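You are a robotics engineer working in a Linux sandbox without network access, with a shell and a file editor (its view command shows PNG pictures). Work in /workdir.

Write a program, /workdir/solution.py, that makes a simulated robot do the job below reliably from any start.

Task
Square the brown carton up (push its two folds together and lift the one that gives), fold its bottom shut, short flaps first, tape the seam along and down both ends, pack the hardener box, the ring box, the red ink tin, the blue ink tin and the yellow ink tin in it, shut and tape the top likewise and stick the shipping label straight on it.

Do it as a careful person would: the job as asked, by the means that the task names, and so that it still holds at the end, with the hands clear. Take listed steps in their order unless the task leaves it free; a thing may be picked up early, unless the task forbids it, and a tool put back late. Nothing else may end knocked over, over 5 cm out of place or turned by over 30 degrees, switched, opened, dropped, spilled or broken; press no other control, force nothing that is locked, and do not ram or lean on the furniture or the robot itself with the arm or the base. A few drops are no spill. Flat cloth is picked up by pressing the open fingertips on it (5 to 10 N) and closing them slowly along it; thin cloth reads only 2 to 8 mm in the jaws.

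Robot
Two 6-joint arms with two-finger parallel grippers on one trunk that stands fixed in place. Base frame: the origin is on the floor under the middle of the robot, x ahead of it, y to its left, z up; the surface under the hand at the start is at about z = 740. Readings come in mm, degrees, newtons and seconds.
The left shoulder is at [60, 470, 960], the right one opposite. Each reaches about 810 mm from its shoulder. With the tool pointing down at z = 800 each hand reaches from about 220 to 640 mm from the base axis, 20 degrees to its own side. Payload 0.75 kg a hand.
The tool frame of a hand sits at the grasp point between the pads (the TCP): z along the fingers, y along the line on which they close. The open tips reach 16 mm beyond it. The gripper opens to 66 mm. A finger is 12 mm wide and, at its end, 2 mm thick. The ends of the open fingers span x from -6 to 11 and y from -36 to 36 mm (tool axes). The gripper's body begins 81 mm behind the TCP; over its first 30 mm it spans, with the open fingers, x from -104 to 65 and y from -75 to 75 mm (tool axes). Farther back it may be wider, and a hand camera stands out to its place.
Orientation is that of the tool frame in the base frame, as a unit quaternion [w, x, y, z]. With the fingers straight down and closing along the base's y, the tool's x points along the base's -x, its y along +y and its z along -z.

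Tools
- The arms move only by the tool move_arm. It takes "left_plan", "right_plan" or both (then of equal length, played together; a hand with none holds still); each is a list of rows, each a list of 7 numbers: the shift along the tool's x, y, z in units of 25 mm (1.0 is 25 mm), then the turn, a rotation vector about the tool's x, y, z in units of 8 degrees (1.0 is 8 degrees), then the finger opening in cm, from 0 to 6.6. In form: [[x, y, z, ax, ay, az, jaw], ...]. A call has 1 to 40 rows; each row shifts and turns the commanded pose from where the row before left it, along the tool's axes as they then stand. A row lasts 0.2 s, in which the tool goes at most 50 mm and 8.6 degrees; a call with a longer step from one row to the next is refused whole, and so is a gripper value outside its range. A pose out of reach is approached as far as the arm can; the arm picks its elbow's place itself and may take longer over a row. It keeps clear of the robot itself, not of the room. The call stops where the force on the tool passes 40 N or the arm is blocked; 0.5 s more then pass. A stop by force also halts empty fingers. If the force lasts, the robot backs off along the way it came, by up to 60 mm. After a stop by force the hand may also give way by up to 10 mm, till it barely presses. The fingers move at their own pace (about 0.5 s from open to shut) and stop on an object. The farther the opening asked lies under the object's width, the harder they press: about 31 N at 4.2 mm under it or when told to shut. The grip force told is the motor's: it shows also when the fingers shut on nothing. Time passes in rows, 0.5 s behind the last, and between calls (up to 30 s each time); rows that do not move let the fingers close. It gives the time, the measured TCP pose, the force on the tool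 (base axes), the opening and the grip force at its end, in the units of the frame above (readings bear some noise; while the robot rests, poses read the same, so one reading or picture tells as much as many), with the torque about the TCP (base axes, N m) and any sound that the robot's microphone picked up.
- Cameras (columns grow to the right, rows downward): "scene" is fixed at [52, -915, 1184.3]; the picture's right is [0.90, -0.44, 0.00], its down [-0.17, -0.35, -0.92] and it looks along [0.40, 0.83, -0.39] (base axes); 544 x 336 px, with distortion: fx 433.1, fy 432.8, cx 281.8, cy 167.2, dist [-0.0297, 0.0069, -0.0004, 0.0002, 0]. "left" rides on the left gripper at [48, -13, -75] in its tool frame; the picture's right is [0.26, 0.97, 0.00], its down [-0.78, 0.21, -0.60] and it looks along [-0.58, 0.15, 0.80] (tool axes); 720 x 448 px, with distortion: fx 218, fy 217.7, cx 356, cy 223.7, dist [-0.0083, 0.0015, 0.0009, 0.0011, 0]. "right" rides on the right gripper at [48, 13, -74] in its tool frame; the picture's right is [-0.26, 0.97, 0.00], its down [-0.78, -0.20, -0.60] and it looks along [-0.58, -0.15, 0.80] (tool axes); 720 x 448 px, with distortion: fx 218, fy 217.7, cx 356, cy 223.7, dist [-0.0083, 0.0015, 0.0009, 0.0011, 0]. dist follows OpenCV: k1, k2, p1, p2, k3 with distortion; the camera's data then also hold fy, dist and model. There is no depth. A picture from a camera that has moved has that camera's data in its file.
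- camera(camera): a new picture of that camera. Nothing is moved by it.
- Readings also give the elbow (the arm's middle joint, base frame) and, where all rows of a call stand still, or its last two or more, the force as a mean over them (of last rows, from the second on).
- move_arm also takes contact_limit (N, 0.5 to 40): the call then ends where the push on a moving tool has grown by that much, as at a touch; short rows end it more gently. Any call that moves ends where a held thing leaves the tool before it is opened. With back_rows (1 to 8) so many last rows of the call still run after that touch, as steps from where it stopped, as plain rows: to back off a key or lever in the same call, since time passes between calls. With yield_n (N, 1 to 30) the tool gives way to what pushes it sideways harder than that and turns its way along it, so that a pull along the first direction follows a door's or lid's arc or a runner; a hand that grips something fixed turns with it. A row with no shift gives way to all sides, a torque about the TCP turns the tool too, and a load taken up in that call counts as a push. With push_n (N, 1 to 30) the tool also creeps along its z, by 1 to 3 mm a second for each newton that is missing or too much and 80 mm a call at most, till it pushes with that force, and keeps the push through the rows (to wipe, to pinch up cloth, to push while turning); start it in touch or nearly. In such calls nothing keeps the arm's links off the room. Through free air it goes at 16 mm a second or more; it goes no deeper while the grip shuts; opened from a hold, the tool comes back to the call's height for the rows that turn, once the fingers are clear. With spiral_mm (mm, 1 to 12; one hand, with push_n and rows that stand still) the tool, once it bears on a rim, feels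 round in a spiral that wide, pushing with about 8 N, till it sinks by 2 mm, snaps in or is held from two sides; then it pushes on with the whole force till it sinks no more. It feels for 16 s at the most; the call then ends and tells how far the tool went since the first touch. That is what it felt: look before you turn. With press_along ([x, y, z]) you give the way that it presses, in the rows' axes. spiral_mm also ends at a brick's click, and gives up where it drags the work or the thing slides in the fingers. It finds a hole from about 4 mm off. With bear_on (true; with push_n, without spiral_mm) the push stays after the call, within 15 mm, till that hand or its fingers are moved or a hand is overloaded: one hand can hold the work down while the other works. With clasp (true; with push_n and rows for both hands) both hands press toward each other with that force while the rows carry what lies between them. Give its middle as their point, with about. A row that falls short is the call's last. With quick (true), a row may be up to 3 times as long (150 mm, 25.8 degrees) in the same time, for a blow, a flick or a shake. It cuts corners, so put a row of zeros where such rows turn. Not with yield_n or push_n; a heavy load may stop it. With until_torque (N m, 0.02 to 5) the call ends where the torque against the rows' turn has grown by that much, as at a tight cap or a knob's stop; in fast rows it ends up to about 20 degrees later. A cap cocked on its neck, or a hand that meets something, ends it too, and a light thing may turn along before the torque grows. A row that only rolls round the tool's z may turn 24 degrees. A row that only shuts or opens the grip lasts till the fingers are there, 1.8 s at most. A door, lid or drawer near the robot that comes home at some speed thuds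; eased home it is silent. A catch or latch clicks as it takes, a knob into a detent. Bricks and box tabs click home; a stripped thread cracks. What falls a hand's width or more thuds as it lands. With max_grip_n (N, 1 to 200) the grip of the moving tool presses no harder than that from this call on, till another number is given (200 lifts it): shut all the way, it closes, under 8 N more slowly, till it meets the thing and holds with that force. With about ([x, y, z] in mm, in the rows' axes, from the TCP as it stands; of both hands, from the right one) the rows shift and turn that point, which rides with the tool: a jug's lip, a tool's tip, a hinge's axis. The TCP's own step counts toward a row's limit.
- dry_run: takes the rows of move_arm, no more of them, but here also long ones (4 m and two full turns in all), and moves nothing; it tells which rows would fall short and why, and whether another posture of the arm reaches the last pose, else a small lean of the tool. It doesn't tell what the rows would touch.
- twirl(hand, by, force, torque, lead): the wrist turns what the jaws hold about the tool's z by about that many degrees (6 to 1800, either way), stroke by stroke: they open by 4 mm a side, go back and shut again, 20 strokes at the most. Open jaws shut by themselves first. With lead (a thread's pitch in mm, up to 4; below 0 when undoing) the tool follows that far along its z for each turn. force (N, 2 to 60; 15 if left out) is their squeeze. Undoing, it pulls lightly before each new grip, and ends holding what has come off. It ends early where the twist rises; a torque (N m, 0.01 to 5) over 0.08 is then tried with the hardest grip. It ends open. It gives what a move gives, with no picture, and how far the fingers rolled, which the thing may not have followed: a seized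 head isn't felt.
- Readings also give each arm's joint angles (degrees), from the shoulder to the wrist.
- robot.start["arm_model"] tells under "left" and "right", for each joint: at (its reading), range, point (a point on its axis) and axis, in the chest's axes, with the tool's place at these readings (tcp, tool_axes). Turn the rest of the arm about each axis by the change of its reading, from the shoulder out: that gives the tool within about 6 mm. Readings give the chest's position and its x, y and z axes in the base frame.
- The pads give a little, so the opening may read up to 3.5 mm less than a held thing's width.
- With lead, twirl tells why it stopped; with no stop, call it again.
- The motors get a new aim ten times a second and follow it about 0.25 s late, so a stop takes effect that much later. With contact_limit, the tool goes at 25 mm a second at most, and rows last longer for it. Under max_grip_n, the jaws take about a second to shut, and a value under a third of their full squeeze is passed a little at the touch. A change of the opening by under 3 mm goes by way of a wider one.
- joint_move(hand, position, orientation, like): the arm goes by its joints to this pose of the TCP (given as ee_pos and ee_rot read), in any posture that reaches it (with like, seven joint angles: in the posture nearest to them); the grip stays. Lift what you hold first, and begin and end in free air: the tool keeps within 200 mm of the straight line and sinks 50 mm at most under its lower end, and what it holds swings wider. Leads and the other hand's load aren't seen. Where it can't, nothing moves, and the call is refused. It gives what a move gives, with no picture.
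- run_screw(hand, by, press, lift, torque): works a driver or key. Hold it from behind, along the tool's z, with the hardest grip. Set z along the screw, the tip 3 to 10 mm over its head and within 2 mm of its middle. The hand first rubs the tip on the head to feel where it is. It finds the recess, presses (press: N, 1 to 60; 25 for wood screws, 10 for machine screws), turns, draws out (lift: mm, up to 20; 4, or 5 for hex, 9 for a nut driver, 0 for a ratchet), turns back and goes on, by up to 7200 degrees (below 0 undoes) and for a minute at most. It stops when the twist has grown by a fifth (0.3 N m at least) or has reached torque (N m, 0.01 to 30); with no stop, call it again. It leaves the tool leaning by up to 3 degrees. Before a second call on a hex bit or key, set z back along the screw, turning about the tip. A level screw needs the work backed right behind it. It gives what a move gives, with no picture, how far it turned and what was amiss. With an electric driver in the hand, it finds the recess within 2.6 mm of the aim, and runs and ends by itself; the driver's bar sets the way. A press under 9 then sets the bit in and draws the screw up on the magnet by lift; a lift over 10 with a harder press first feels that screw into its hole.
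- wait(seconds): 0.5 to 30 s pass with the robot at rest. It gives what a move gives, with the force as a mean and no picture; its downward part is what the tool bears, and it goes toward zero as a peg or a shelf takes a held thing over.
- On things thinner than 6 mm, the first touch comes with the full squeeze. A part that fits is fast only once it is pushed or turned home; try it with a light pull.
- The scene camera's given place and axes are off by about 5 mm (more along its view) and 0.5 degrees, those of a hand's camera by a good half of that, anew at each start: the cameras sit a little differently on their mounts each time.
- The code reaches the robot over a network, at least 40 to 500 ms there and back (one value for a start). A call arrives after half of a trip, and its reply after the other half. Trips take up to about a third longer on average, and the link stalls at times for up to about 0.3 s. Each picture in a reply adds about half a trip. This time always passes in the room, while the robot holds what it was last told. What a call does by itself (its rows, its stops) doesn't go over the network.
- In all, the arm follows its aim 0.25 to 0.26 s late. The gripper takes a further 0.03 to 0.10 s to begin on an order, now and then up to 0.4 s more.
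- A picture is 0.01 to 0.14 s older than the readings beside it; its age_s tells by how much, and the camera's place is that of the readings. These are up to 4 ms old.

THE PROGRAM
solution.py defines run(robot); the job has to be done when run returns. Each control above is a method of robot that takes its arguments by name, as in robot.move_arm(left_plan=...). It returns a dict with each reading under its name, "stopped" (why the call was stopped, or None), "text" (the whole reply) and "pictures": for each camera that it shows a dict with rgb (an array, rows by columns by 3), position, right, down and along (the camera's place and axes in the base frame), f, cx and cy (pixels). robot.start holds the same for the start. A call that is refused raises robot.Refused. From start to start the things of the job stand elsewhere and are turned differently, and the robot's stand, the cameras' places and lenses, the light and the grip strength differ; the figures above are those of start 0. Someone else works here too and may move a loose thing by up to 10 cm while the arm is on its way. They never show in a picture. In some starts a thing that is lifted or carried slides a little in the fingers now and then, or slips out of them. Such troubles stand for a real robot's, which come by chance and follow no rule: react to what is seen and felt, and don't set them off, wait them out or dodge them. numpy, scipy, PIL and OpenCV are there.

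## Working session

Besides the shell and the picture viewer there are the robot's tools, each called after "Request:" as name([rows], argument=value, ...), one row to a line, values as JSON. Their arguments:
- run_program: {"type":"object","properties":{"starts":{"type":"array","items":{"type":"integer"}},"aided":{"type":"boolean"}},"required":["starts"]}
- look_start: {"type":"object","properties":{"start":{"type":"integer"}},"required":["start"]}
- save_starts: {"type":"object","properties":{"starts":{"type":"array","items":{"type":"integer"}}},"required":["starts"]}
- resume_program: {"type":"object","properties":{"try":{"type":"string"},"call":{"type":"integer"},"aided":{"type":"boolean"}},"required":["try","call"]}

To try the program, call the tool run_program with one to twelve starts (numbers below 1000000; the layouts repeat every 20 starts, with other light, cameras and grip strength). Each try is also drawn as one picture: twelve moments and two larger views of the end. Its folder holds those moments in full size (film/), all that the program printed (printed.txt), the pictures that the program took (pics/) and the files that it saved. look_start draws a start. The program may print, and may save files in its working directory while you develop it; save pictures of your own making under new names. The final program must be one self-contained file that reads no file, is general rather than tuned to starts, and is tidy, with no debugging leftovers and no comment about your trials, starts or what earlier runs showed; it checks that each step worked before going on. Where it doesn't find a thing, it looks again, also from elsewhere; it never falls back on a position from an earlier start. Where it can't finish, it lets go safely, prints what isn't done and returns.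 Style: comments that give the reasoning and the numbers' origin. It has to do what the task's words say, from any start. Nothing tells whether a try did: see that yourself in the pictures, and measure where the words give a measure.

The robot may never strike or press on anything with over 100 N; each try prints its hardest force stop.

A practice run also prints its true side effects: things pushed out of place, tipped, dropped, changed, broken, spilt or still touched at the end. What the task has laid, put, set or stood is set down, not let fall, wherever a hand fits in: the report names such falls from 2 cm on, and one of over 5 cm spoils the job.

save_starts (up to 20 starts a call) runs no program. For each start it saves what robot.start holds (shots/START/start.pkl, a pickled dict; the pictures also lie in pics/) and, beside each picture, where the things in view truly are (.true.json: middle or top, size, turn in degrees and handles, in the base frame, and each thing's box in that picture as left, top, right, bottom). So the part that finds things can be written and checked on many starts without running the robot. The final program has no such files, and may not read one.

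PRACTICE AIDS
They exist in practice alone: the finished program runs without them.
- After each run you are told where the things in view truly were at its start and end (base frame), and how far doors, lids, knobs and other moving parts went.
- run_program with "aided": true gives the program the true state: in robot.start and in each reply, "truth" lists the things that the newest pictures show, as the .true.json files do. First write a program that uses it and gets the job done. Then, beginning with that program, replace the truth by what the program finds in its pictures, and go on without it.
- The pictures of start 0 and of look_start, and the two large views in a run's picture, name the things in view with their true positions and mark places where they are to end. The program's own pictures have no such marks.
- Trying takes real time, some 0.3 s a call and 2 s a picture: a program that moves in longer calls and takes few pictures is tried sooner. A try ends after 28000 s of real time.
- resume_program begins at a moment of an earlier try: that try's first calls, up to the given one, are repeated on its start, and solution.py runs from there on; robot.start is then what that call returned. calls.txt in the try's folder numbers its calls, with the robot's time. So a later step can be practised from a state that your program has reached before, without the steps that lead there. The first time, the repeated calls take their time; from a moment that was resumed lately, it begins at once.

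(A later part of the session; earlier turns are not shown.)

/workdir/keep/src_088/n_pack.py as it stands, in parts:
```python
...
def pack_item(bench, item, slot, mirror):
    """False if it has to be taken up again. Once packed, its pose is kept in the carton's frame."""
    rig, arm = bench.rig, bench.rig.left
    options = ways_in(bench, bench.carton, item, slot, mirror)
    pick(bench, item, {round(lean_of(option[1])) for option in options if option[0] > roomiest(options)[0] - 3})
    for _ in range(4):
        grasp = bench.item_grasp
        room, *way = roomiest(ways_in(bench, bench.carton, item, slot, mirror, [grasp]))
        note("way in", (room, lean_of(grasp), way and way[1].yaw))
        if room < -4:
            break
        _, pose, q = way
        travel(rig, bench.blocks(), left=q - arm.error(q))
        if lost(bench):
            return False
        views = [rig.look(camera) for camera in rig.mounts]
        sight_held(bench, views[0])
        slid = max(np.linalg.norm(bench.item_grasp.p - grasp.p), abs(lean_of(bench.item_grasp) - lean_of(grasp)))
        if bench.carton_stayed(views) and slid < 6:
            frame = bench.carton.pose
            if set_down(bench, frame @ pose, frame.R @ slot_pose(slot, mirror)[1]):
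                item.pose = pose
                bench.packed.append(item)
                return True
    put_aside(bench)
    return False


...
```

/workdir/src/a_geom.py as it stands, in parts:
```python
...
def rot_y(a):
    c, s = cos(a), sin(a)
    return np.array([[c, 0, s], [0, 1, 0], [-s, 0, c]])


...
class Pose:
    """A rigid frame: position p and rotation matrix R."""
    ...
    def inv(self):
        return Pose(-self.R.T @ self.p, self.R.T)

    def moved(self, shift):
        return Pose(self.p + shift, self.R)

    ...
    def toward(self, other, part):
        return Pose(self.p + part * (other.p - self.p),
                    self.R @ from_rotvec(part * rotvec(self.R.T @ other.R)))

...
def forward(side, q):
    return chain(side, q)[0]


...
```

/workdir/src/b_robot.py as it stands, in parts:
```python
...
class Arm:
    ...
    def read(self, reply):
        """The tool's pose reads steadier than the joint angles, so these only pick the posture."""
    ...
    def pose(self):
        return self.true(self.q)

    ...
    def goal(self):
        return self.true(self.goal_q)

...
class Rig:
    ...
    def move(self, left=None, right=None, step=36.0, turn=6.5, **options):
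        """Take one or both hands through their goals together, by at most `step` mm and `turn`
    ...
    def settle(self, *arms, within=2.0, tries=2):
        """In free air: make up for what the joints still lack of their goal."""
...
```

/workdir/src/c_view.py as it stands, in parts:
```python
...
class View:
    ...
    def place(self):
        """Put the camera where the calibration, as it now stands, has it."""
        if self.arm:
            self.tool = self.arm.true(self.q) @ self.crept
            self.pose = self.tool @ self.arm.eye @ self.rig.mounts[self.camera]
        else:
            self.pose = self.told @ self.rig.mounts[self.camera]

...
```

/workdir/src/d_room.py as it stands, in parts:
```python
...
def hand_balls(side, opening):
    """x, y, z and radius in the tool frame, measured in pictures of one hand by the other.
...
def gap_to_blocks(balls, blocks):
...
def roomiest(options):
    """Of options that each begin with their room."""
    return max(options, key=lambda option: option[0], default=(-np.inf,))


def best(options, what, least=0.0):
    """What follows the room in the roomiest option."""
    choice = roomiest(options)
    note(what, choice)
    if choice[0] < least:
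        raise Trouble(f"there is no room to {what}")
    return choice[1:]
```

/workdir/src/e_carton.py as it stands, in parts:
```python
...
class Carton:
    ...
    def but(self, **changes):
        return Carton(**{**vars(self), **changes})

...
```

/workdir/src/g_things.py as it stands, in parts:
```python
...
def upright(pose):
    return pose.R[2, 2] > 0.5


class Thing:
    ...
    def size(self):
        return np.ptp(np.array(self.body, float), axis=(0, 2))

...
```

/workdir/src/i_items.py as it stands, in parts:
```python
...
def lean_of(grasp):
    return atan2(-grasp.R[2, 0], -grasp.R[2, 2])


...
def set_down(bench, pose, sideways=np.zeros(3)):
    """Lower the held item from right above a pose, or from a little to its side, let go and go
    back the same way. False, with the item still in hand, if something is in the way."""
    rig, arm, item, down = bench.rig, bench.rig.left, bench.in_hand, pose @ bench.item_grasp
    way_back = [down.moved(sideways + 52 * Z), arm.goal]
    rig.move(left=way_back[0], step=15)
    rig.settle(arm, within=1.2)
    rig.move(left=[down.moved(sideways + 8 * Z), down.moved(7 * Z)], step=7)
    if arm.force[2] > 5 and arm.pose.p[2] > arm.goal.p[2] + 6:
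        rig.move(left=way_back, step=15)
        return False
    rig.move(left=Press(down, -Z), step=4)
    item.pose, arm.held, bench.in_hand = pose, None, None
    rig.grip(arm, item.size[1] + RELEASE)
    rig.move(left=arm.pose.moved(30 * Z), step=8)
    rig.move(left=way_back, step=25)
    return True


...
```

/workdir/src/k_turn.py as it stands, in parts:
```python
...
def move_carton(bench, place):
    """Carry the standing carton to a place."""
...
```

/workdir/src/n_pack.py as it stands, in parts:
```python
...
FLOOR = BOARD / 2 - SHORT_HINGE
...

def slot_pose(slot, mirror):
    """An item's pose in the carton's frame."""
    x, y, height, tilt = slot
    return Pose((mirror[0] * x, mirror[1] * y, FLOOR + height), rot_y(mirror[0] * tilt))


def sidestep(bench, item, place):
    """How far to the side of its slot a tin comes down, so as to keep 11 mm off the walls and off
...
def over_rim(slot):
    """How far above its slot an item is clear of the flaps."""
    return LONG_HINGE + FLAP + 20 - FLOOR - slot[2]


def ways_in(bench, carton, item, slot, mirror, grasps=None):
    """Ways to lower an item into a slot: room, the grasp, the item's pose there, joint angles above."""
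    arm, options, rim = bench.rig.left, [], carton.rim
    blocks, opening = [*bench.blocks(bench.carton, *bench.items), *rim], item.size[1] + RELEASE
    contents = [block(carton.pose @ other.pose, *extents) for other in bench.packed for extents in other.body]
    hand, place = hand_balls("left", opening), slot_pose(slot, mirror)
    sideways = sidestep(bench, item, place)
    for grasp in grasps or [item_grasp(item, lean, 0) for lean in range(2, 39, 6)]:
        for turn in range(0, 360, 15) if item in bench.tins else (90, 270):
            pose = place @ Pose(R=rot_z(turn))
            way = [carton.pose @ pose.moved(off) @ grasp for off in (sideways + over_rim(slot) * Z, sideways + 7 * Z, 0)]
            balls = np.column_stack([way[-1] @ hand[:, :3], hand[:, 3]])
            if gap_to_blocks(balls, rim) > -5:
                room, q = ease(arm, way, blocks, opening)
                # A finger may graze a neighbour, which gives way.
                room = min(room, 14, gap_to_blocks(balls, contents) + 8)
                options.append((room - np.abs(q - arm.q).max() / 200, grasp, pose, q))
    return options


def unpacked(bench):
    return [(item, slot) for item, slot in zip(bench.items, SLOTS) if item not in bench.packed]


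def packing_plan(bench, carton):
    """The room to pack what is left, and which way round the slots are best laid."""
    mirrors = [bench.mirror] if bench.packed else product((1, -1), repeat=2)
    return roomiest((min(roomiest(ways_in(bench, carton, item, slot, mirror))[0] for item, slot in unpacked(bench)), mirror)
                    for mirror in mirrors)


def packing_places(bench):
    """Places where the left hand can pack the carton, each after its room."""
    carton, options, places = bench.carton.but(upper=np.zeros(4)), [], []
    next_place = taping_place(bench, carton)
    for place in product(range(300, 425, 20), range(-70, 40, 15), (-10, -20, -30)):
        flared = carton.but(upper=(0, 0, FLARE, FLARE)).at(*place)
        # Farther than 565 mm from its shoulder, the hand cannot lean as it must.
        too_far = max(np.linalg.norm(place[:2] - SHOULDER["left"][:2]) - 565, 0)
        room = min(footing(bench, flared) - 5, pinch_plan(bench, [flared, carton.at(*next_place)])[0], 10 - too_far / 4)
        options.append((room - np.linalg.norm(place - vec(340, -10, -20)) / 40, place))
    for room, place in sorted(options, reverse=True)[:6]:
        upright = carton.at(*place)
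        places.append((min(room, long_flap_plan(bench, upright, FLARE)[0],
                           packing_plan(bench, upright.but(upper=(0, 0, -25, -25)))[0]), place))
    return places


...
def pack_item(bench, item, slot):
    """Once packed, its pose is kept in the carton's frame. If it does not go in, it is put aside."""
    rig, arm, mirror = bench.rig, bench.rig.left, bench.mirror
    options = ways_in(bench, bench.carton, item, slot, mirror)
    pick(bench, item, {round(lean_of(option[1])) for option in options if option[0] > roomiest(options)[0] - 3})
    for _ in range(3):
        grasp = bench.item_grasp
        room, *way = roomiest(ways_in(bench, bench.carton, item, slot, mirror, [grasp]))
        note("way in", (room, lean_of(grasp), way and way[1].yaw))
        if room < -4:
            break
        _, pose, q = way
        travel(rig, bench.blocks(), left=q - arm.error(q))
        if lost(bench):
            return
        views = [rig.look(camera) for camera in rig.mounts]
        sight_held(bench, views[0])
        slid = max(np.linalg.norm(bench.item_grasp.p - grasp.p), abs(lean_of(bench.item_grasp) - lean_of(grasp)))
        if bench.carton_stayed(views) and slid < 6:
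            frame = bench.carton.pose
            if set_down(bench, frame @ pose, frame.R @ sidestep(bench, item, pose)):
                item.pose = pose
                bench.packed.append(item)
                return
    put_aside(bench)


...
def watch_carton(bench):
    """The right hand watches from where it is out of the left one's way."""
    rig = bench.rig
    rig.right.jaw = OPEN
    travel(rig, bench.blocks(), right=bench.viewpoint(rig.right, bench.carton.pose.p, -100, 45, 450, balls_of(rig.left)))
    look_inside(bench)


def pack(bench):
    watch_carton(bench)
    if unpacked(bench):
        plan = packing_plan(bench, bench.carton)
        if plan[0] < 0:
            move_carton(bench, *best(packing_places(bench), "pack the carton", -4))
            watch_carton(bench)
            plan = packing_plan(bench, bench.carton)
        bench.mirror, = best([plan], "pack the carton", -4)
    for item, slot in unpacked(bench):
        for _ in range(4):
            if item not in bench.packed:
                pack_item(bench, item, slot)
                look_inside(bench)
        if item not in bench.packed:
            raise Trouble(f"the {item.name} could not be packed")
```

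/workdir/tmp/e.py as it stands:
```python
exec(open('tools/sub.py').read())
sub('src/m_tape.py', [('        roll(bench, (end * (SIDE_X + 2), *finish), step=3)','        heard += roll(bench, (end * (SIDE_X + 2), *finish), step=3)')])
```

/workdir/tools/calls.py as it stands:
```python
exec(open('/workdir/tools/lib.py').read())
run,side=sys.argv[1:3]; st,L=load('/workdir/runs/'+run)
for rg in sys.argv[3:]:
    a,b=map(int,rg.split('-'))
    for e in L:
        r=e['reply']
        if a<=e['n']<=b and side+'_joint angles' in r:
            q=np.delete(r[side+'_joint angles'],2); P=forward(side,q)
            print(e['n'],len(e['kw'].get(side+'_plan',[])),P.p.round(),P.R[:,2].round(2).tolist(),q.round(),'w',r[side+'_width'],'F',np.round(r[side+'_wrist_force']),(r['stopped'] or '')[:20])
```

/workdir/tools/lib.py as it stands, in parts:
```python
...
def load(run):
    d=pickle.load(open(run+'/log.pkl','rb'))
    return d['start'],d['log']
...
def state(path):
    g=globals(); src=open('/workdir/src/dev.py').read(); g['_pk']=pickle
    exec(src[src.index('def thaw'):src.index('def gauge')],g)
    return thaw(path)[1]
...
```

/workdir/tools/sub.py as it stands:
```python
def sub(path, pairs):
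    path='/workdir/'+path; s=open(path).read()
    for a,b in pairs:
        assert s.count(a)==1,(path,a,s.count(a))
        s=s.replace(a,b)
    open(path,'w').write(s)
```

```bash
cd /workdir && cat src/l_flaps.py; python3 tools/calls.py 097_start81 left 504-526 | cut -c1-150;  python3 tools/calls.py 097_start81 right 511-526 | cut -c1-150; awk -F'[][ ]' '$2>=519 && $2<=570' runs/097_start81/dev.txt | cut -c1-160 | head -32
```

```text
# ----------------------------------------------------------------------------------------------
# Folding the flaps of the end that is up
# ----------------------------------------------------------------------------------------------

PINCH_DEPTH = 32.0


def footing(bench, carton):
    """How far a standing carton is from all else; a corner may jut 50 mm over the table's edge."""
    feet = [carton.pose @ vec(x * HALF_LENGTH, y * HALF_WIDTH, 0) for x in (-1, 1) for y in (-1, 1)]
    return min(gap_of_blocks(carton.blocks, [STAND_BLOCK, *bench.blocks(bench.carton)]), min(map(bench.inset, feet)) + 50)


def astride(carton, k, lean, x, z):
    """The jaws across an end wall, their middle x outside its crease and their tips z above it.
    The hand leans along the wall, which lifts its camera over the long flaps."""
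    azimuth = 90 * np.sign(lean)
    return carton.wall(k) @ touching(vec(x, 0, SHORT_HINGE + z) - 8 * heading(azimuth), attitude(abs(lean), azimuth, azimuth))


def pinch_plan(bench, stages):
    """The room to pinch both end walls and take the carton through stages, and for each hand
    its lean and its joint angles at the start."""
    blocks, plan = bench.blocks(bench.carton), {}
    for side, k in END_OF.items():
        options = []
        for lean in (14, 22, 30, -14, -22, -30):
            poses = [astride(stages[0], k, lean, 62, 55), astride(stages[0], k, lean, -20, 20),
                     *(astride(stage, k, lean, -20, -PINCH_DEPTH) for stage in stages), astride(stages[-1], k, lean, -20, 35)]
            room, q = ease(bench.rig.arms[side], poses, blocks)
            options.append((min(room, 22) - abs(lean) / 8, lean, q))
        plan[side] = roomiest(options)
    return min(choice[0] for choice in plan.values()), {side: choice[1:] for side, choice in plan.items()}


def fold_short_flaps(bench, place):
    """A flap keeps only about 55 % of a bend. So each is folded in with the inner finger and then
    pinched against its wall, to 165 degrees, after which it rests shut. While they have hold of
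    the walls, the hands slide the carton to a place. Gives whether both pinches were felt."""
    rig, carton = bench.rig, bench.carton.but(shear=bench.carton.shear / 2)
    stages = [carton.but(shear=0.0).at(*(carton.place + part * (place - carton.place))) for part in np.linspace(0, 1, 4)]
    plan, = best([pinch_plan(bench, stages)], "fold the short flaps", -6)

    def go(spots, push=0.0, **options):
        rig.move(**{side: [Press(astride(stage, END_OF[side], lean, x, z), -push * Z) for stage, x, z in spots]
                    for side, (lean, _) in plan.items()}, **options)

    rig.left.jaw = rig.right.jaw = OPEN
    travel(rig, bench.blocks(), **{side: q - rig.arms[side].error(q) for side, (_, q) in plan.items()})
    if not bench.carton_stayed():
        return False
    go([(carton, 55, 55)])
    rig.settle(rig.left, rig.right)
    go([(carton, 35 - 55 * sin(a - 4), 55 * cos(a - 4)) for a in range(0, 91, 15)] + [(stages[0], -24, -PINCH_DEPTH)], step=9)
    tell("in")
    for opening in (45, 28, 14, 14):        # wall and flap form a wedge that would squeeze the hands up
        rig.left.jaw = rig.right.jaw = opening
        go([(stages[0], 3 - opening / 2, -PINCH_DEPTH)], 2.0, step=4, max_grip_n=15)
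    tell("pinched")
    pinched = all(8 < arm.width < 28 for arm in rig.arms.values())
    go([(stage, -3, 2 - PINCH_DEPTH) for stage in stages[1:]], 2.0, step=8, turn=3)
    tell("carried")
    rig.left.jaw = rig.right.jaw = OPEN
    go([(stages[-1], -20, 4 - PINCH_DEPTH), (stages[-1], -20, 35)], step=7, max_grip_n=200)
    bench.carton = stages[-1].but(upper=[90, 90, *carton.upper[2:]])
    bench.sight_standing((15, 15, 5, 5))
    return pinched


def on_long_flap(carton, k, angle, way, R):
    """The shut fingertips on a long flap, to bend it in (way 1) or out (-1), which takes 0.27 N m."""
    flap, radius = carton.flap(k, angle), 66 - abs(angle) / 9
    push = way * 270 / radius * (way * (angle - carton.upper[k]) > 5)
    return Press(touching(flap @ vec(4 * way, 0, radius), R), -push * flap.R[:, 0])


def long_flap_plan(bench, carton, angle):
    """The room to bend both long flaps to an angle, and for each hand its attitude and first joint angles."""
    blocks, plan, others, way = bench.blocks(bench.carton), {}, None, np.sign(angle)
    for side, k in FLANK_OF.items():
        arm, outward, options = bench.rig.arms[side], carton.wall(k).yaw, []
        for lean, swerve, spin in product((35, 50) if way > 0 else (12, 24), (0, -30, 30, -55, 55), (180, 135, 225, 0)):
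            R = attitude(lean, outward + swerve, outward + swerve + spin)
            poses = [on_long_flap(carton, k, there, way, R) for there in (carton.upper[k] - 24 * way, angle / 2, angle)]
            room, q = ease(arm, poses, blocks, 0, others=others)
            room = min(room, gap_to_blocks(arm_balls(side, q, 0), carton.blocks) + 8)
            options.append((min(room, 18) - abs(swerve) / 30 - abs(spin - 180) / 90, R, q, poses[-1 if way > 0 else 0]))
        *plan[side], inmost = roomiest(options)
        others = arm_balls(side, inverse(side, inmost, plan[side][2]), 0)
    return min(choice[0] for choice in plan.values()), {side: choice[1:] for side, choice in plan.items()}


def bend_long_flaps(bench, angle):
    """Both at once, so that the two pushes cancel. They spring back nearly halfway."""
    rig, carton, way = bench.rig, bench.carton, np.sign(angle)
    plan, = best([long_flap_plan(bench, carton, angle)], "bend the long flaps", -6)

    def goals(angles):
        return {side: [on_long_flap(carton, FLANK_OF[side], there, way, R) for there in angles(carton.upper[FLANK_OF[side]])]
                for side, (R, _) in plan.items()}

    for arm in rig.arms.values():
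        rig.grip(arm, 0)
    travel(rig, bench.blocks(), **{side: q - rig.arms[side].error(q) for side, (_, q) in plan.items()})
    if not bench.carton_stayed():
        return
    rig.settle(rig.left, rig.right)
    rig.work(**goals(lambda now: np.linspace(now - 2 * way, angle, abs(angle) // 11 + 1)))
    tell("bent")
    rig.move(step=10, **{side: [back.moved(0), off.moved(20 * Z)]
                         for side, (back, off) in goals(lambda now: (angle - 29 * way, angle - 64 * way)).items()})
    bench.carton = carton.but(upper=[*carton.upper[:2], *[0.66 * angle - 10 * way] * 2])
    bench.sight_standing((1, 1, 15, 15))
504 2 [415.  40. 895.] [-0.02, -0.57, -0.82] [ 41.  31.  84.  36.  48. 114.] w 0.0 F [-4.  4. -0.] 
505 2 [415.  39. 894.] [-0.02, -0.56, -0.83] [ 42.  32.  83.  36.  48. 114.] w 0.0 F [-2.  3.  0.] 
506 3 [411.  26. 909.] [-0.02, -0.56, -0.83] [ 43.  32.  80.  34.  50. 118.] w 0.0 F [-4.  4. -1.] 
507 2 [402.   9. 919.] [-0.02, -0.56, -0.83] [ 45.  32.  78.  32.  51. 121.] w 0.0 F [-2.  7. -1.] 
508 1 [402.   9. 920.] [-0.03, -0.56, -0.83] [ 45.  32.  77.  32.  51. 122.] w 0.0 F [-4.  7. -0.] 
509 1 [403.   9. 919.] [-0.03, -0.56, -0.83] [ 45.  32.  77.  32.  51. 122.] w 0.0 F [-3.  5.  1.] 
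510 2 [402.   4. 918.] [-0.02, -0.56, -0.83] [ 46.  32.  76.  31.  51. 123.] w 0.0 F [-4.  7. -1.] 
511 1 [399.   1. 920.] [-0.02, -0.56, -0.83] [ 46.  32.  76.  31.  51. 124.] w 0.0 F [-3.  8. -1.] 
512 2 [396. -10. 917.] [-0.01, -0.56, -0.83] [ 47.  34.  75.  30.  50. 126.] w 0.0 F [-2. 10.  1.] 
513 1 [398. -10. 917.] [-0.01, -0.56, -0.83] [ 47.  34.  74.  30.  50. 126.] w 0.0 F [-1.  9.  2.] 
514 1 [398. -11. 917.] [-0.01, -0.56, -0.83] [ 47.  34.  74.  30.  50. 126.] w 0.0 F [-0.  9.  1.] 
515 2 [410.  -9. 911.] [0.02, -0.55, -0.84] [ 47.  35.  73.  28.  49. 128.] w 0.0 F [ 1. 22.  4.] 
516 2 [412.  -9. 909.] [0.02, -0.54, -0.84] [ 47.  35.  73.  28.  49. 128.] w 0.0 F [ 4. -3.  1.] stopped in row 2 (le
517 5 [422.  -8. 900.] [0.04, -0.54, -0.84] [ 46.  37.  72.  27.  48. 129.] w 0.0 F [ 4. -4. -0.] stopped in row 5 (le
518 7 [426.  -9. 890.] [0.05, -0.54, -0.84] [ 46.  38.  72.  27.  47. 129.] w 0.0 F [ 4. -4. -1.] stopped in row 7 (le
519 7 [348. -63. 872.] [-0.05, -0.55, -0.84] [ 55.  40.  72.  30.  46. 128.] w 0.0 F [-1.  6.  1.] 
520 1 [347. -64. 872.] [-0.05, -0.55, -0.83] [ 55.  40.  72.  30.  46. 128.] w 0.0 F [-2.  2.  0.] 
521 1 [369. -52. 871.] [-0.02, -0.55, -0.84] [ 53.  40.  71.  30.  45. 128.] w 0.0 F [-1.  3.  0.] 
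522 2 [373. -49. 861.] [-0.02, -0.55, -0.83] [ 52.  41.  72.  30.  44. 127.] w 0.0 F [ 2. -2.  2.] 
523 9 [384. -23. 934.] [-0.02, -0.55, -0.84] [ 49.  33.  72.  28.  53. 129.] w 0.0 F [-0. -1. -2.] 
524 25 [ 269.  108. 1037.] [0.32, -0.57, -0.76] [ 60. -12. 116.   2.  35.  -4.] w 0.0 F [ 2. -2.  2.] 
525 1 [ 268.  108. 1038.] [0.32, -0.57, -0.76] [ 60. -12. 116.   2.  35.  -4.] w 65.7 F [ 0. -0.  1.] 
526 0 [ 268.  108. 1038.] [0.32, -0.57, -0.76] [ 60. -12. 116.   2.  35.  -4.] w 65.7 F [ 1. -1. -0.] 
511 1 [ 314. -167.  922.] [0.48, 0.31, -0.82] [  57.   -2.  128.  -33.   25. -131.] w 0.0 F [-2. -4. -0.] 
512 2 [ 320. -157.  917.] [0.48, 0.3, -0.82] [  57.    0.  126.  -33.   26. -130.] w 0.0 F [ -6. -12.   2.] 
513 1 [ 321. -156.  919.] [0.48, 0.3, -0.82] [  57.    0.  126.  -33.   26. -130.] w 0.0 F [ -6. -11.   3.] 
514 1 [ 322. -155.  920.] [0.48, 0.3, -0.82] [  57.    0.  126.  -34.   26. -130.] w 0.0 F [ -4. -12.   0.] 
515 2 [ 329. -146.  916.] [0.49, 0.3, -0.82] [  57.    2.  124.  -35.   26. -128.] w 0.0 F [-13. -22.  11.] 
516 2 [ 330. -145.  916.] [0.49, 0.3, -0.82] [  57.    3.  123.  -35.   26. -128.] w 0.0 F [-2. -2.  4.] stopped in row 2 (le
517 5 [ 336. -135.  909.] [0.49, 0.3, -0.82] [  57.    5.  121.  -35.   25. -128.] w 0.0 F [-2. -1.  4.] stopped in row 5 (le
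518 7 [ 342. -125.  900.] [0.49, 0.31, -0.82] [  57.    8.  120.  -37.   24. -125.] w 0.0 F [-1.  1.  2.] stopped in row 7 (le
519 7 [ 333. -112.  872.] [0.46, 0.32, -0.83] [  58.   12.  120.  -41.   20. -122.] w 0.0 F [ 1. -1.  2.] 
520 1 [ 334. -112.  872.] [0.47, 0.33, -0.82] [  58.   13.  120.  -42.   20. -120.] w 0.0 F [0. 1. 2.] 
521 1 [ 338. -115.  872.] [0.47, 0.32, -0.82] [  58.   13.  120.  -42.   20. -121.] w 0.0 F [1. 1. 1.] 
522 2 [ 340. -116.  861.] [0.47, 0.32, -0.82] [  57.   14.  120.  -46.   18. -116.] w 0.0 F [-0. -1.  2.] 
523 9 [ 324. -143.  934.] [0.47, 0.32, -0.82] [  57.    0.  122.  -29.   28. -135.] w 0.0 F [ 1.  3. -2.] 
524 25 [ 385. -295. 1037.] [-0.02, 0.67, -0.74] [  7.  -3. 108.  44.  75. -97.] w 0.0 F [-0.  1. -2.] 
525 0 [ 386. -295. 1039.] [-0.01, 0.68, -0.74] [  7.  -4. 108.  44.  75. -97.] w 0.0 F [ 1.  1. -2.] 
526 1 [ 385. -295. 1039.] [-0.02, 0.68, -0.74] [  7.  -4. 108.  44.  76. -97.] w 66.0 F [ 1.  2. -2.] 
[519 992s]  . work 28.11 [-1.6 -3.9  0.8] [2.8 3.8 1.4]
[520 993s]  . work 29.78 [ 2.  -1.4  1.6] [3.5 2.  3.1]
[521 994s]  . work 5.64 [ 2.5 -0.9  2.4] [3.3 0.8 4.8]
[522 996s]  . work 3.14 [ 3.  -2.4  2. ] [3.5 0.7 4.9]
[522 996s] bent: L err[ 0.4  3.  -0.1] F[ 2. -2.  2.] w0 R err[-0.5  0.2 -0.3] F[-0. -1.  2.] w0
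[523 998s]  . look 18.67 [ 59. -10. 116.   3.  35.  -4.]
[523 998s]  . look 19.30 [  7.  -4. 109.  41.  75. -95.]
[529 1008s]  . carton 0.29 [353. -84. -20.   4.  93.  90.  47.  61.]
[529 1008s]  . carton 0.05 [281. -22. -29.   1.  93.  90.  51.  47.]
[529 1008s]  . carton 0.82 [ 311. -163.  -43.    3.   97.   92.    5.   35.]
[529 1008s] seen: L err[-2.9  2.9  4.1] F[-0. -1.  1.] w66 R err[2.3 3.9 5.7] F[ 0.  0. -2.] w66
[529 1008s]  . bend the long flaps 15.67
[535 1022s]  . carton still 0.73 [ 0.9  0.6 -0.4]
[538 1028s]  . work 4.84 [-0.6 -0.2  0.3] [ 0.4 -0.3 -0.4]
[539 1029s]  . work 14.55 [-2.8 -0.1  1. ] [ 1.2  0.1 -1.4]
[540 1030s]  . work 10.60 [-4.7  0.5  1.7] [ 1.8  0.  -1.8]
[541 1031s]  . work 3.40 [-5.4  2.3  2.3] [ 1.7 -0.7 -1.6]
[542 1032s]  . work 12.80 [-3.9  3.2  1.8] [ 1.4 -1.1 -1.1]
[543 1033s]  . work 12.98 [-2.5  4.2  1.5] [ 0.9 -1.7 -0.4]
[544 1034s]  . work 13.00 [-1.1  5.2  1.1] [ 0.2 -2.4  0.3]
[545 1036s]  . work 3.18 [-0.6  4.7  0.4] [-0.4 -2.9  1. ]
[546 1037s]  . work 3.98 [-0.9  4.2  0.2] [-1.2 -3.5  1.5]
[547 1038s]  . work 2.49 [-1.2  4.1  0.2] [-2.  -4.1  1.7]
[548 1039s]  . work 2.30 [-1.5  4.5  0.6] [-3.  -4.7  1.9]
[549 1041s]  . work 1.86 [-1.7  5.   1.1] [-3.3 -4.6  2.2]
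[550 1042s]  . work 2.43 [-1.8  5.3  1.7] [-3.7 -4.4  2.5]
[550 1042s] bent: L err[-0.6 -0.1 -2.3] F[ 1. -4.  7.] w0 R err[ 0.9 -1.  -0.5] F[2. 3. 6.] w0
[551 1044s]  . look 18.84 [ 66.  -2. 106.   2.  35.  -3.]
[551 1044s]  . look 19.18 [  -7.  -15.  120.   40.   83. -106.]
[557 1053s]  . carton 0.75 [ 313. -167.  -44.    2.   97.   92.   47.   44.]
[557 1053s] seen: L err[0.6 1.  0.9] F[ 0. -0. -0.] w66 R err[-0.7  0.9  2.7] F[ 1.  0. -1.] w66
[557 1053s] CHECKPOINT long2 wall=1453
```

```bash
cd /workdir && cat > tmp/q2.py <<'E'
exec(open('/workdir/tools/lib.py').read())
import re as _re
out=[]
for run in sorted(glob.glob('/workdir/runs/09[07]_start*')+glob.glob('/workdir/runs/08[89]_start*')):
    ns=[int(m) for m in _re.findall(r'\[(\d+) \d+s\]  \. held',open(run+'/dev.txt').read())]
    st,L=load(run); E={e['n']:e for e in L}
    for n in ns:
        e=E.get(n+1)
        if e and e['call']=='move_arm' and 'left_plan' in e['kw']:
            out.append((e['reply']['left_wrist_force'][2],run[-11:],n,len(e['kw']['left_plan'])))
out.sort(reverse=True); print(len(out),out[:14]); print(np.percentile([o[0] for o in out],[5,50,95]))
E
python3 tmp/q2.py
```

```text
417 [(18.9, '097_start81', 408, 10), (2.4, '089_start60', 401, 10), (2.1, '090_start75', 324, 10), (2.1, '088_start46', 343, 10), (2.0, '097_start92', 333, 10), (2.0, '097_start85', 345, 10), (2.0, '089_start71', 349, 10), (2.0, '089_start60', 93, 1), (2.0, '089_start56', 396, 10), (1.9, '097_start82', 366, 10), (1.9, '090_start76', 390, 10), (1.9, '089_start59', 70, 1), (1.8, '097_start87', 434, 10), (1.8, '097_start85', 448, 7)]
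[-0.5  0.7  1.7]
```

```bash
cd /workdir && python3 - <<'E'
exec(open('tools/sub.py').read())
sub('src/i_items.py',[('''    """Lower the held item from right above a pose, or from a little to its side, let go and go
    back the same way. False, with the item still in hand, if something is in the way."""
    rig, arm, item, down = bench.rig, bench.rig.left, bench.in_hand, pose @ bench.item_grasp
    way_back = [down.moved(sideways + 52 * Z), arm.goal]
    rig.move(left=way_back[0], step=15)
    rig.settle(arm, within=1.2)
    rig.move(left=[down.moved(sideways + 8 * Z), down.moved(7 * Z)], step=7)
    if arm.force[2] > 5 and arm.pose.p[2] > arm.goal.p[2] + 6:
        rig.move(left=way_back, step=15)
        return False
''','''    """Lower the held item straight down, bring it over a pose or a little to its side, set it down
    and go back the same way. False, with the item still in hand, if something is in the way."""
    rig, arm, item, down = bench.rig, bench.rig.left, bench.in_hand, pose @ bench.item_grasp
    over = down.moved(sideways + 50 * Z)
    way_back = [over, arm.goal.moved((over.p - arm.goal.p) * Z), arm.goal]

    def gets_down(way, step):       # in free air the force reads under 2.5 N
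        return not (rig.move(left=way, step=step) or arm.force[2] > 5 and arm.pose.p[2] > arm.goal.p[2] + 4)

    free = gets_down(way_back[1::-1], 15)
    if free:
        rig.settle(arm, within=1.2)
    if not (free and gets_down([down.moved(sideways + 8 * Z), down.moved(7 * Z)], 7)):
        rig.move(left=way_back[not free:], step=15)
        return False
''')])
sub('src/n_pack.py',[('''            way = [carton.pose @ pose.moved(off) @ grasp for off in (sideways + over_rim(slot) * Z, sideways + 7 * Z, 0)]
            balls = np.column_stack([way[-1] @ hand[:, :3], hand[:, 3]])
''','''            # The hand enters midway between the short flaps: they yield sideways, but not edge on.
            along = (pose.moved(sideways) @ grasp @ hand[:, :3])[:, 0]
            entry = sideways + over_rim(slot) * Z - np.clip((along.min() + along.max()) / 2, -14, 14) * X
            way = [carton.pose @ pose.moved(off) @ grasp for off in (entry, sideways + 7 * Z, 0)]
            balls = np.column_stack([way[-1] @ hand[:, :3], hand[:, 3]])
''')])
E
cat > tmp/q3.py <<'E'
exec(open('/workdir/tools/lib.py').read())
note=lambda *a:None
for s in (81,82,84,86,91):
    D=state(f'097_start{s}/ck_flared.pkl'); b=D['bench']; rig=b.rig
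    room,mirror=packing_plan(b,b.carton); print(s,b.carton.place,room,mirror)
    for item,slot in unpacked(b):
        o=roomiest(ways_in(b,b.carton,item,slot,mirror)); room,grasp,pose,q=o
        top=b.carton.pose.inv()@forward('left',q); hand=hand_balls('left',item.size[1])
        down=pose@grasp; sw=sidestep(b,item,pose); over=down.moved(sw+50*Z); low=top.moved((over.p-top.p)*Z)
        def g(a,c): return min(gap_to_blocks(np.column_stack([b.carton.pose@a.toward(c,t)@hand[:,:3],hand[:,3]]),b.carton.rim) for t in np.linspace(0,1,30))
        print('  ',item.name,round(room,1),'lean',round(lean_of(grasp)),'yaw',round(pose.yaw),'side',sw,'shift',(low.p-over.p).round(),'gap new %.1f old %.1f rest %.1f'%(g(top,low),g(over.moved(150*Z),over),g(over,down.moved(sw+7*Z))))
        item.pose=pose; b.packed.append(item); b.mirror=mirror
E
python3 tmp/q3.py
```

```text
81 [360.2   8.6 -30. ] 7.077010075306773 (1, 1)
   ring box 7.1 lean 26 yaw 90 side [0. 0. 0.] shift [-14.   0.   0.] gap new 20.6 old 6.6 rest 6.8
   red ink tin 7.4 lean 32 yaw 75 side [-9.  9.  0.] shift [12.  0. -0.] gap new 21.8 old 21.3 rest 16.6
   blue ink tin 9.6 lean 8 yaw -135 side [-9. 12.  0.] shift [14.  0. -0.] gap new 31.3 old 17.8 rest 13.6
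   yellow ink tin 10.1 lean 26 yaw -105 side [ 6. -6.  0.] shift [-8. -0. -0.] gap new 20.9 old 20.9 rest 20.9
   hardener box 13.6 lean 20 yaw 90 side [0. 0. 0.] shift [ 3. -0.  0.] gap new 34.0 old 36.9 rest 17.2
82 [316.8  -6.6 -10.3] 7.592567811916576 (1, 1)
   ring box 7.9 lean 26 yaw 90 side [0. 0. 0.] shift [-14.   0.   0.] gap new 21.2 old 7.2 rest 7.5
   red ink tin 7.5 lean 32 yaw 75 side [-9.  9.  0.] shift [12. -0. -0.] gap new 21.8 old 19.9 rest 16.6
   blue ink tin 9.5 lean 8 yaw -135 side [-9. 12.  0.] shift [14. -0. -0.] gap new 28.2 old 14.4 rest 13.2
   yellow ink tin 6.7 lean 26 yaw -105 side [ 6. -6.  0.] shift [-8.  0. -0.] gap new 20.9 old 20.9 rest 20.9
   hardener box 13.6 lean 14 yaw 90 side [0. 0. 0.] shift [3. 0. 0.] gap new 36.4 old 39.1 rest 27.2
84 [320.9 -14.3 -18.7] 6.486310571603439 (1, 1)
   ring box 7.3 lean 26 yaw 90 side [0. 0. 0.] shift [-14.  -0.   0.] gap new 20.4 old 6.4 rest 6.7
   red ink tin 7.4 lean 32 yaw 75 side [-9.  9.  0.] shift [12. -0. -0.] gap new 21.9 old 20.8 rest 16.6
   blue ink tin 9.6 lean 8 yaw -135 side [-9. 12.  0.] shift [14.  0. -0.] gap new 30.2 old 16.4 rest 11.8
   yellow ink tin 6.5 lean 26 yaw -105 side [ 6. -6.  0.] shift [-8.  0. -0.] gap new 20.9 old 20.9 rest 20.9
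   hardener box 13.6 lean 14 yaw 90 side [0. 0. 0.] shift [ 3. -0.  0.] gap new 35.6 old 38.3 rest 26.5
86 [340.2  -2.1  -8.1] 6.290047273032384 (1, 1)
   ring box 7.5 lean 26 yaw 90 side [0. 0. 0.] shift [-14.  -0.   0.] gap new 20.6 old 6.6 rest 6.9
   red ink tin 7.4 lean 32 yaw 75 side [-9.  9.  0.] shift [12.  0. -0.] gap new 21.9 old 18.8 rest 16.6
   blue ink tin 9.5 lean 8 yaw -135 side [-9. 12.  0.] shift [14. -0. -0.] gap new 27.6 old 13.8 rest 12.2
   yellow ink tin 6.3 lean 32 yaw -120 side [ 6. -6.  0.] shift [ 3. -0.  0.] gap new 14.9 old 14.9 rest 14.9
   hardener box 13.6 lean 14 yaw 90 side [0. 0. 0.] shift [ 3. -0.  0.] gap new 35.9 old 38.5 rest 26.4
91 [362.1   6.3 -31.5] 7.456631231151932 (1, 1)
   ring box 7.5 lean 26 yaw 90 side [0. 0. 0.] shift [-14.   0.   0.] gap new 20.6 old 6.6 rest 6.9
   red ink tin 7.4 lean 32 yaw 75 side [-9.  9.  0.] shift [12.  0. -0.] gap new 21.9 old 19.8 rest 16.6
   blue ink tin 9.6 lean 8 yaw -135 side [-9. 12.  0.] shift [14. -0. -0.] gap new 28.8 old 15.0 rest 10.7
   yellow ink tin 9.7 lean 26 yaw -105 side [ 6. -6.  0.] shift [-8.  0. -0.] gap new 20.9 old 20.9 rest 20.3
   hardener box 13.6 lean 14 yaw 90 side [0. 0. 0.] shift [3. 0. 0.] gap new 35.8 old 38.5 rest 25.9
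```

```bash
cd /workdir && cat > tmp/q4.py <<'E'
exec(open('/workdir/tools/lib.py').read())
import re as _re
note=lambda *a:None
for run in sorted(glob.glob('/workdir/runs/09[07]_start*')+glob.glob('/workdir/runs/08[89]_start*')):
    t=open(run+'/dev.txt').read(); w=[round(float(x)) for x in _re.findall(r'way in (-?[\d.]+)',t)]
    if os.path.exists(run+'/ck_packed.pkl'):
        try:
            b=state(run.split('/')[-1]+'/ck_packed.pkl')['bench']; print(run[-11:],b.mirror,b.carton.place.round(),w)
        except Exception as e: print(run,e)
E
python3 tmp/q4.py | sort -k2,3 | cut -c1-90
```

```text
/workdir/runs/088_start40 'Bench' object has no attribute 'mirror'
/workdir/runs/088_start41 'Bench' object has no attribute 'mirror'
/workdir/runs/088_start42 'Bench' object has no attribute 'mirror'
/workdir/runs/088_start43 'Bench' object has no attribute 'mirror'
/workdir/runs/088_start44 'Bench' object has no attribute 'mirror'
/workdir/runs/088_start45 'Bench' object has no attribute 'mirror'
/workdir/runs/088_start46 'Bench' object has no attribute 'mirror'
/workdir/runs/088_start47 'Bench' object has no attribute 'mirror'
/workdir/runs/088_start48 'Bench' object has no attribute 'mirror'
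/workdir/runs/088_start49 'Bench' object has no attribute 'mirror'
/workdir/runs/088_start50 'Bench' object has no attribute 'mirror'
/workdir/runs/088_start54 'Bench' object has no attribute 'mirror'
/workdir/runs/089_start55 'Bench' object has no attribute 'mirror'
/workdir/runs/089_start56 'Bench' object has no attribute 'mirror'
/workdir/runs/089_start58 'Bench' object has no attribute 'mirror'
/workdir/runs/089_start60 'Bench' object has no attribute 'mirror'
/workdir/runs/089_start61 'Bench' object has no attribute 'mirror'
/workdir/runs/089_start62 'Bench' object has no attribute 'mirror'
/workdir/runs/089_start71 'Bench' object has no attribute 'mirror'
/workdir/runs/089_start73 'Bench' object has no attribute 'mirror'
/workdir/runs/089_start74 'Bench' object has no attribute 'mirror'
090_start65 (-1, 1) [360.  -3. -30.] [6, 8, 9, 3, 13]
090_start68 (-1, 1) [359.  -1. -31.] [8, 8, 9, 1, 13]
097_start81 (-1, 1) [356.   6. -31.] [8, 10, 9, 10, 1, 14]
090_start64 (1, 1) [342.   1. -19.] [7, 7, 8, 8, 14]
090_start66 (1, 1) [343.  -6. -11.] [7, 7, 11, 7, 14]
090_start67 (1, 1) [323. -11.  -8.] [7, 7, 9, 6, 12]
090_start69 (1, 1) [343.   4. -11.] [4, 5, 8, 12, 7, 14]
090_start70 (1, 1) [325. -47. -30.] [7, 5, 8, 6, 12]
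090_start75 (1, 1) [323. -31. -21.] [8, 8, 13, 4, 14]
090_start76 (1, 1) [321. -41. -30.] [4, 7, 7, 5, 10]
090_start77 (1, 1) [341.   9. -11.] [6, 5, 11, 9, 14]
090_start79 (1, 1) [326.   2.  -8.] [7, 10, 10, 6, 11]
097_start78 (1, 1) [322. -22. -10.] [6, 8, 11, 4, 14]
097_start80 (1, 1) [340.   6. -10.] [7, 7, 14, 6, 13]
097_start82 (1, 1) [318.  -9. -10.] [8, 6, 9, 4, 13]
097_start83 (1, 1) [364.  -4. -19.] [8, 9, 11, 5, 14]
097_start84 (1, 1) [322. -15. -19.] [4, 7, 12, 5, 14]
097_start85 (1, 1) [339.   1. -11.] [6, 8, 12, 6, 13]
097_start86 (1, 1) [341.  -3.  -8.] [7, 8, 12, 14, 6, 14]
097_start87 (1, 1) [319. -10.  -9.] [7, 7, 13, 5, 12]
097_start91 (1, 1) [361.   6. -31.] [8, 7, 8, 10, 10, 10]
097_start92 (1, 1) [402.  17. -19.] [8, 9, 11, 6, 14]
097_start93 (1, 1) [320.   6.  -9.] [7, 8, 10, 11, 13]
```

```bash
cd /workdir && grep -n "mirror" src/*.py tools/mock.py | grep -v MIRROR | cut -c1-60; python3 - <<'E'
exec(open('tools/sub.py').read())
sub('src/n_pack.py',[('''def slot_pose(slot, mirror):''','''def slot_pose(slot):'''),
('''Pose((mirror[0] * x, mirror[1] * y, FLOOR + height), rot_y(mirror[0] * tilt))''','''Pose((x, y, FLOOR + height), rot_y(tilt))'''),
('''def ways_in(bench, carton, item, slot, mirror, grasps=None):''','''def ways_in(bench, carton, item, slot, grasps=None):'''),
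('''opening), slot_pose(slot, mirror)''','''opening), slot_pose(slot)'''),
('''def packing_plan(bench, carton):
    """The room to pack what is left, and which way round the slots are best laid."""
    mirrors = [bench.mirror] if bench.packed else product((1, -1), repeat=2)
    return roomiest((min(roomiest(ways_in(bench, carton, item, slot, mirror))[0] for item, slot in unpacked(bench)), mirror)
                    for mirror in mirrors)
''','''def packing_room(bench, carton):
    return min(roomiest(ways_in(bench, carton, item, slot))[0] for item, slot in unpacked(bench))
'''),
('''packing_plan(bench, upright.but(upper=(0, 0, -25, -25)))[0]), place))''','''packing_room(bench, upright.but(upper=(0, 0, -25, -25)))), place))'''),
('''    rig, arm, mirror = bench.rig, bench.rig.left, bench.mirror
    options = ways_in(bench, bench.carton, item, slot, mirror)''','''    rig, arm = bench.rig, bench.rig.left
    options = ways_in(bench, bench.carton, item, slot)'''),
('''item, slot, mirror, [grasp]))''','''item, slot, [grasp]))'''),
('''    if unpacked(bench):
        plan = packing_plan(bench, bench.carton)
        if plan[0] < 0:
            move_carton(bench, *best(packing_places(bench), "pack the carton", -4))
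            watch_carton(bench)
            plan = packing_plan(bench, bench.carton)
        bench.mirror, = best([plan], "pack the carton", -4)
''','''    if unpacked(bench) and packing_room(bench, bench.carton) < 0:
        move_carton(bench, *best(packing_places(bench), "pack the carton", -4))
        watch_carton(bench)
''')])
E
grep -n "mirror" src/h_survey.py; cat tools/mockall.sh
```

```text
src/h_survey.py:107:        self.packed, self.mirror = [], N
src/n_pack.py:16:def slot_pose(slot, mirror):
src/n_pack.py:19:    return Pose((mirror[0] * x, mirror[1] *
src/n_pack.py:45:def ways_in(bench, carton, item, slot, mirr
src/n_pack.py:50:    hand, place = hand_balls("left", openin
src/n_pack.py:74:    mirrors = [bench.mirror] if bench.packe
src/n_pack.py:75:    return roomiest((min(roomiest(ways_in(b
src/n_pack.py:76:                    for mirror in mirrors)
src/n_pack.py:120:    rig, arm, mirror = bench.rig, bench.ri
src/n_pack.py:121:    options = ways_in(bench, bench.carton,
src/n_pack.py:125:        room, *way = roomiest(ways_in(benc
src/n_pack.py:175:        bench.mirror, = best([plan], "pack
107:        self.packed, self.mirror = [], None         # and which way round their slots are laid
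#!/bin/bash
cd /workdir; (python3 tools/mock.py -q 0 1 2 3 4 5 6 7 8 9 > tmp/a.txt & python3 tools/mock.py -q 10 11 12 13 14 15 16 17 18 19 > tmp/b.txt; wait)
cat tmp/a.txt tmp/b.txt | grep -v '^  File\|^    [~a-km-z^]\|^$\|^ *[~^]' | sed 's/mock: robot time//; s/^    low: //' | awk '{printf "%s%s", $0, (/cpu/ ? "\n" : "; ")}'
```

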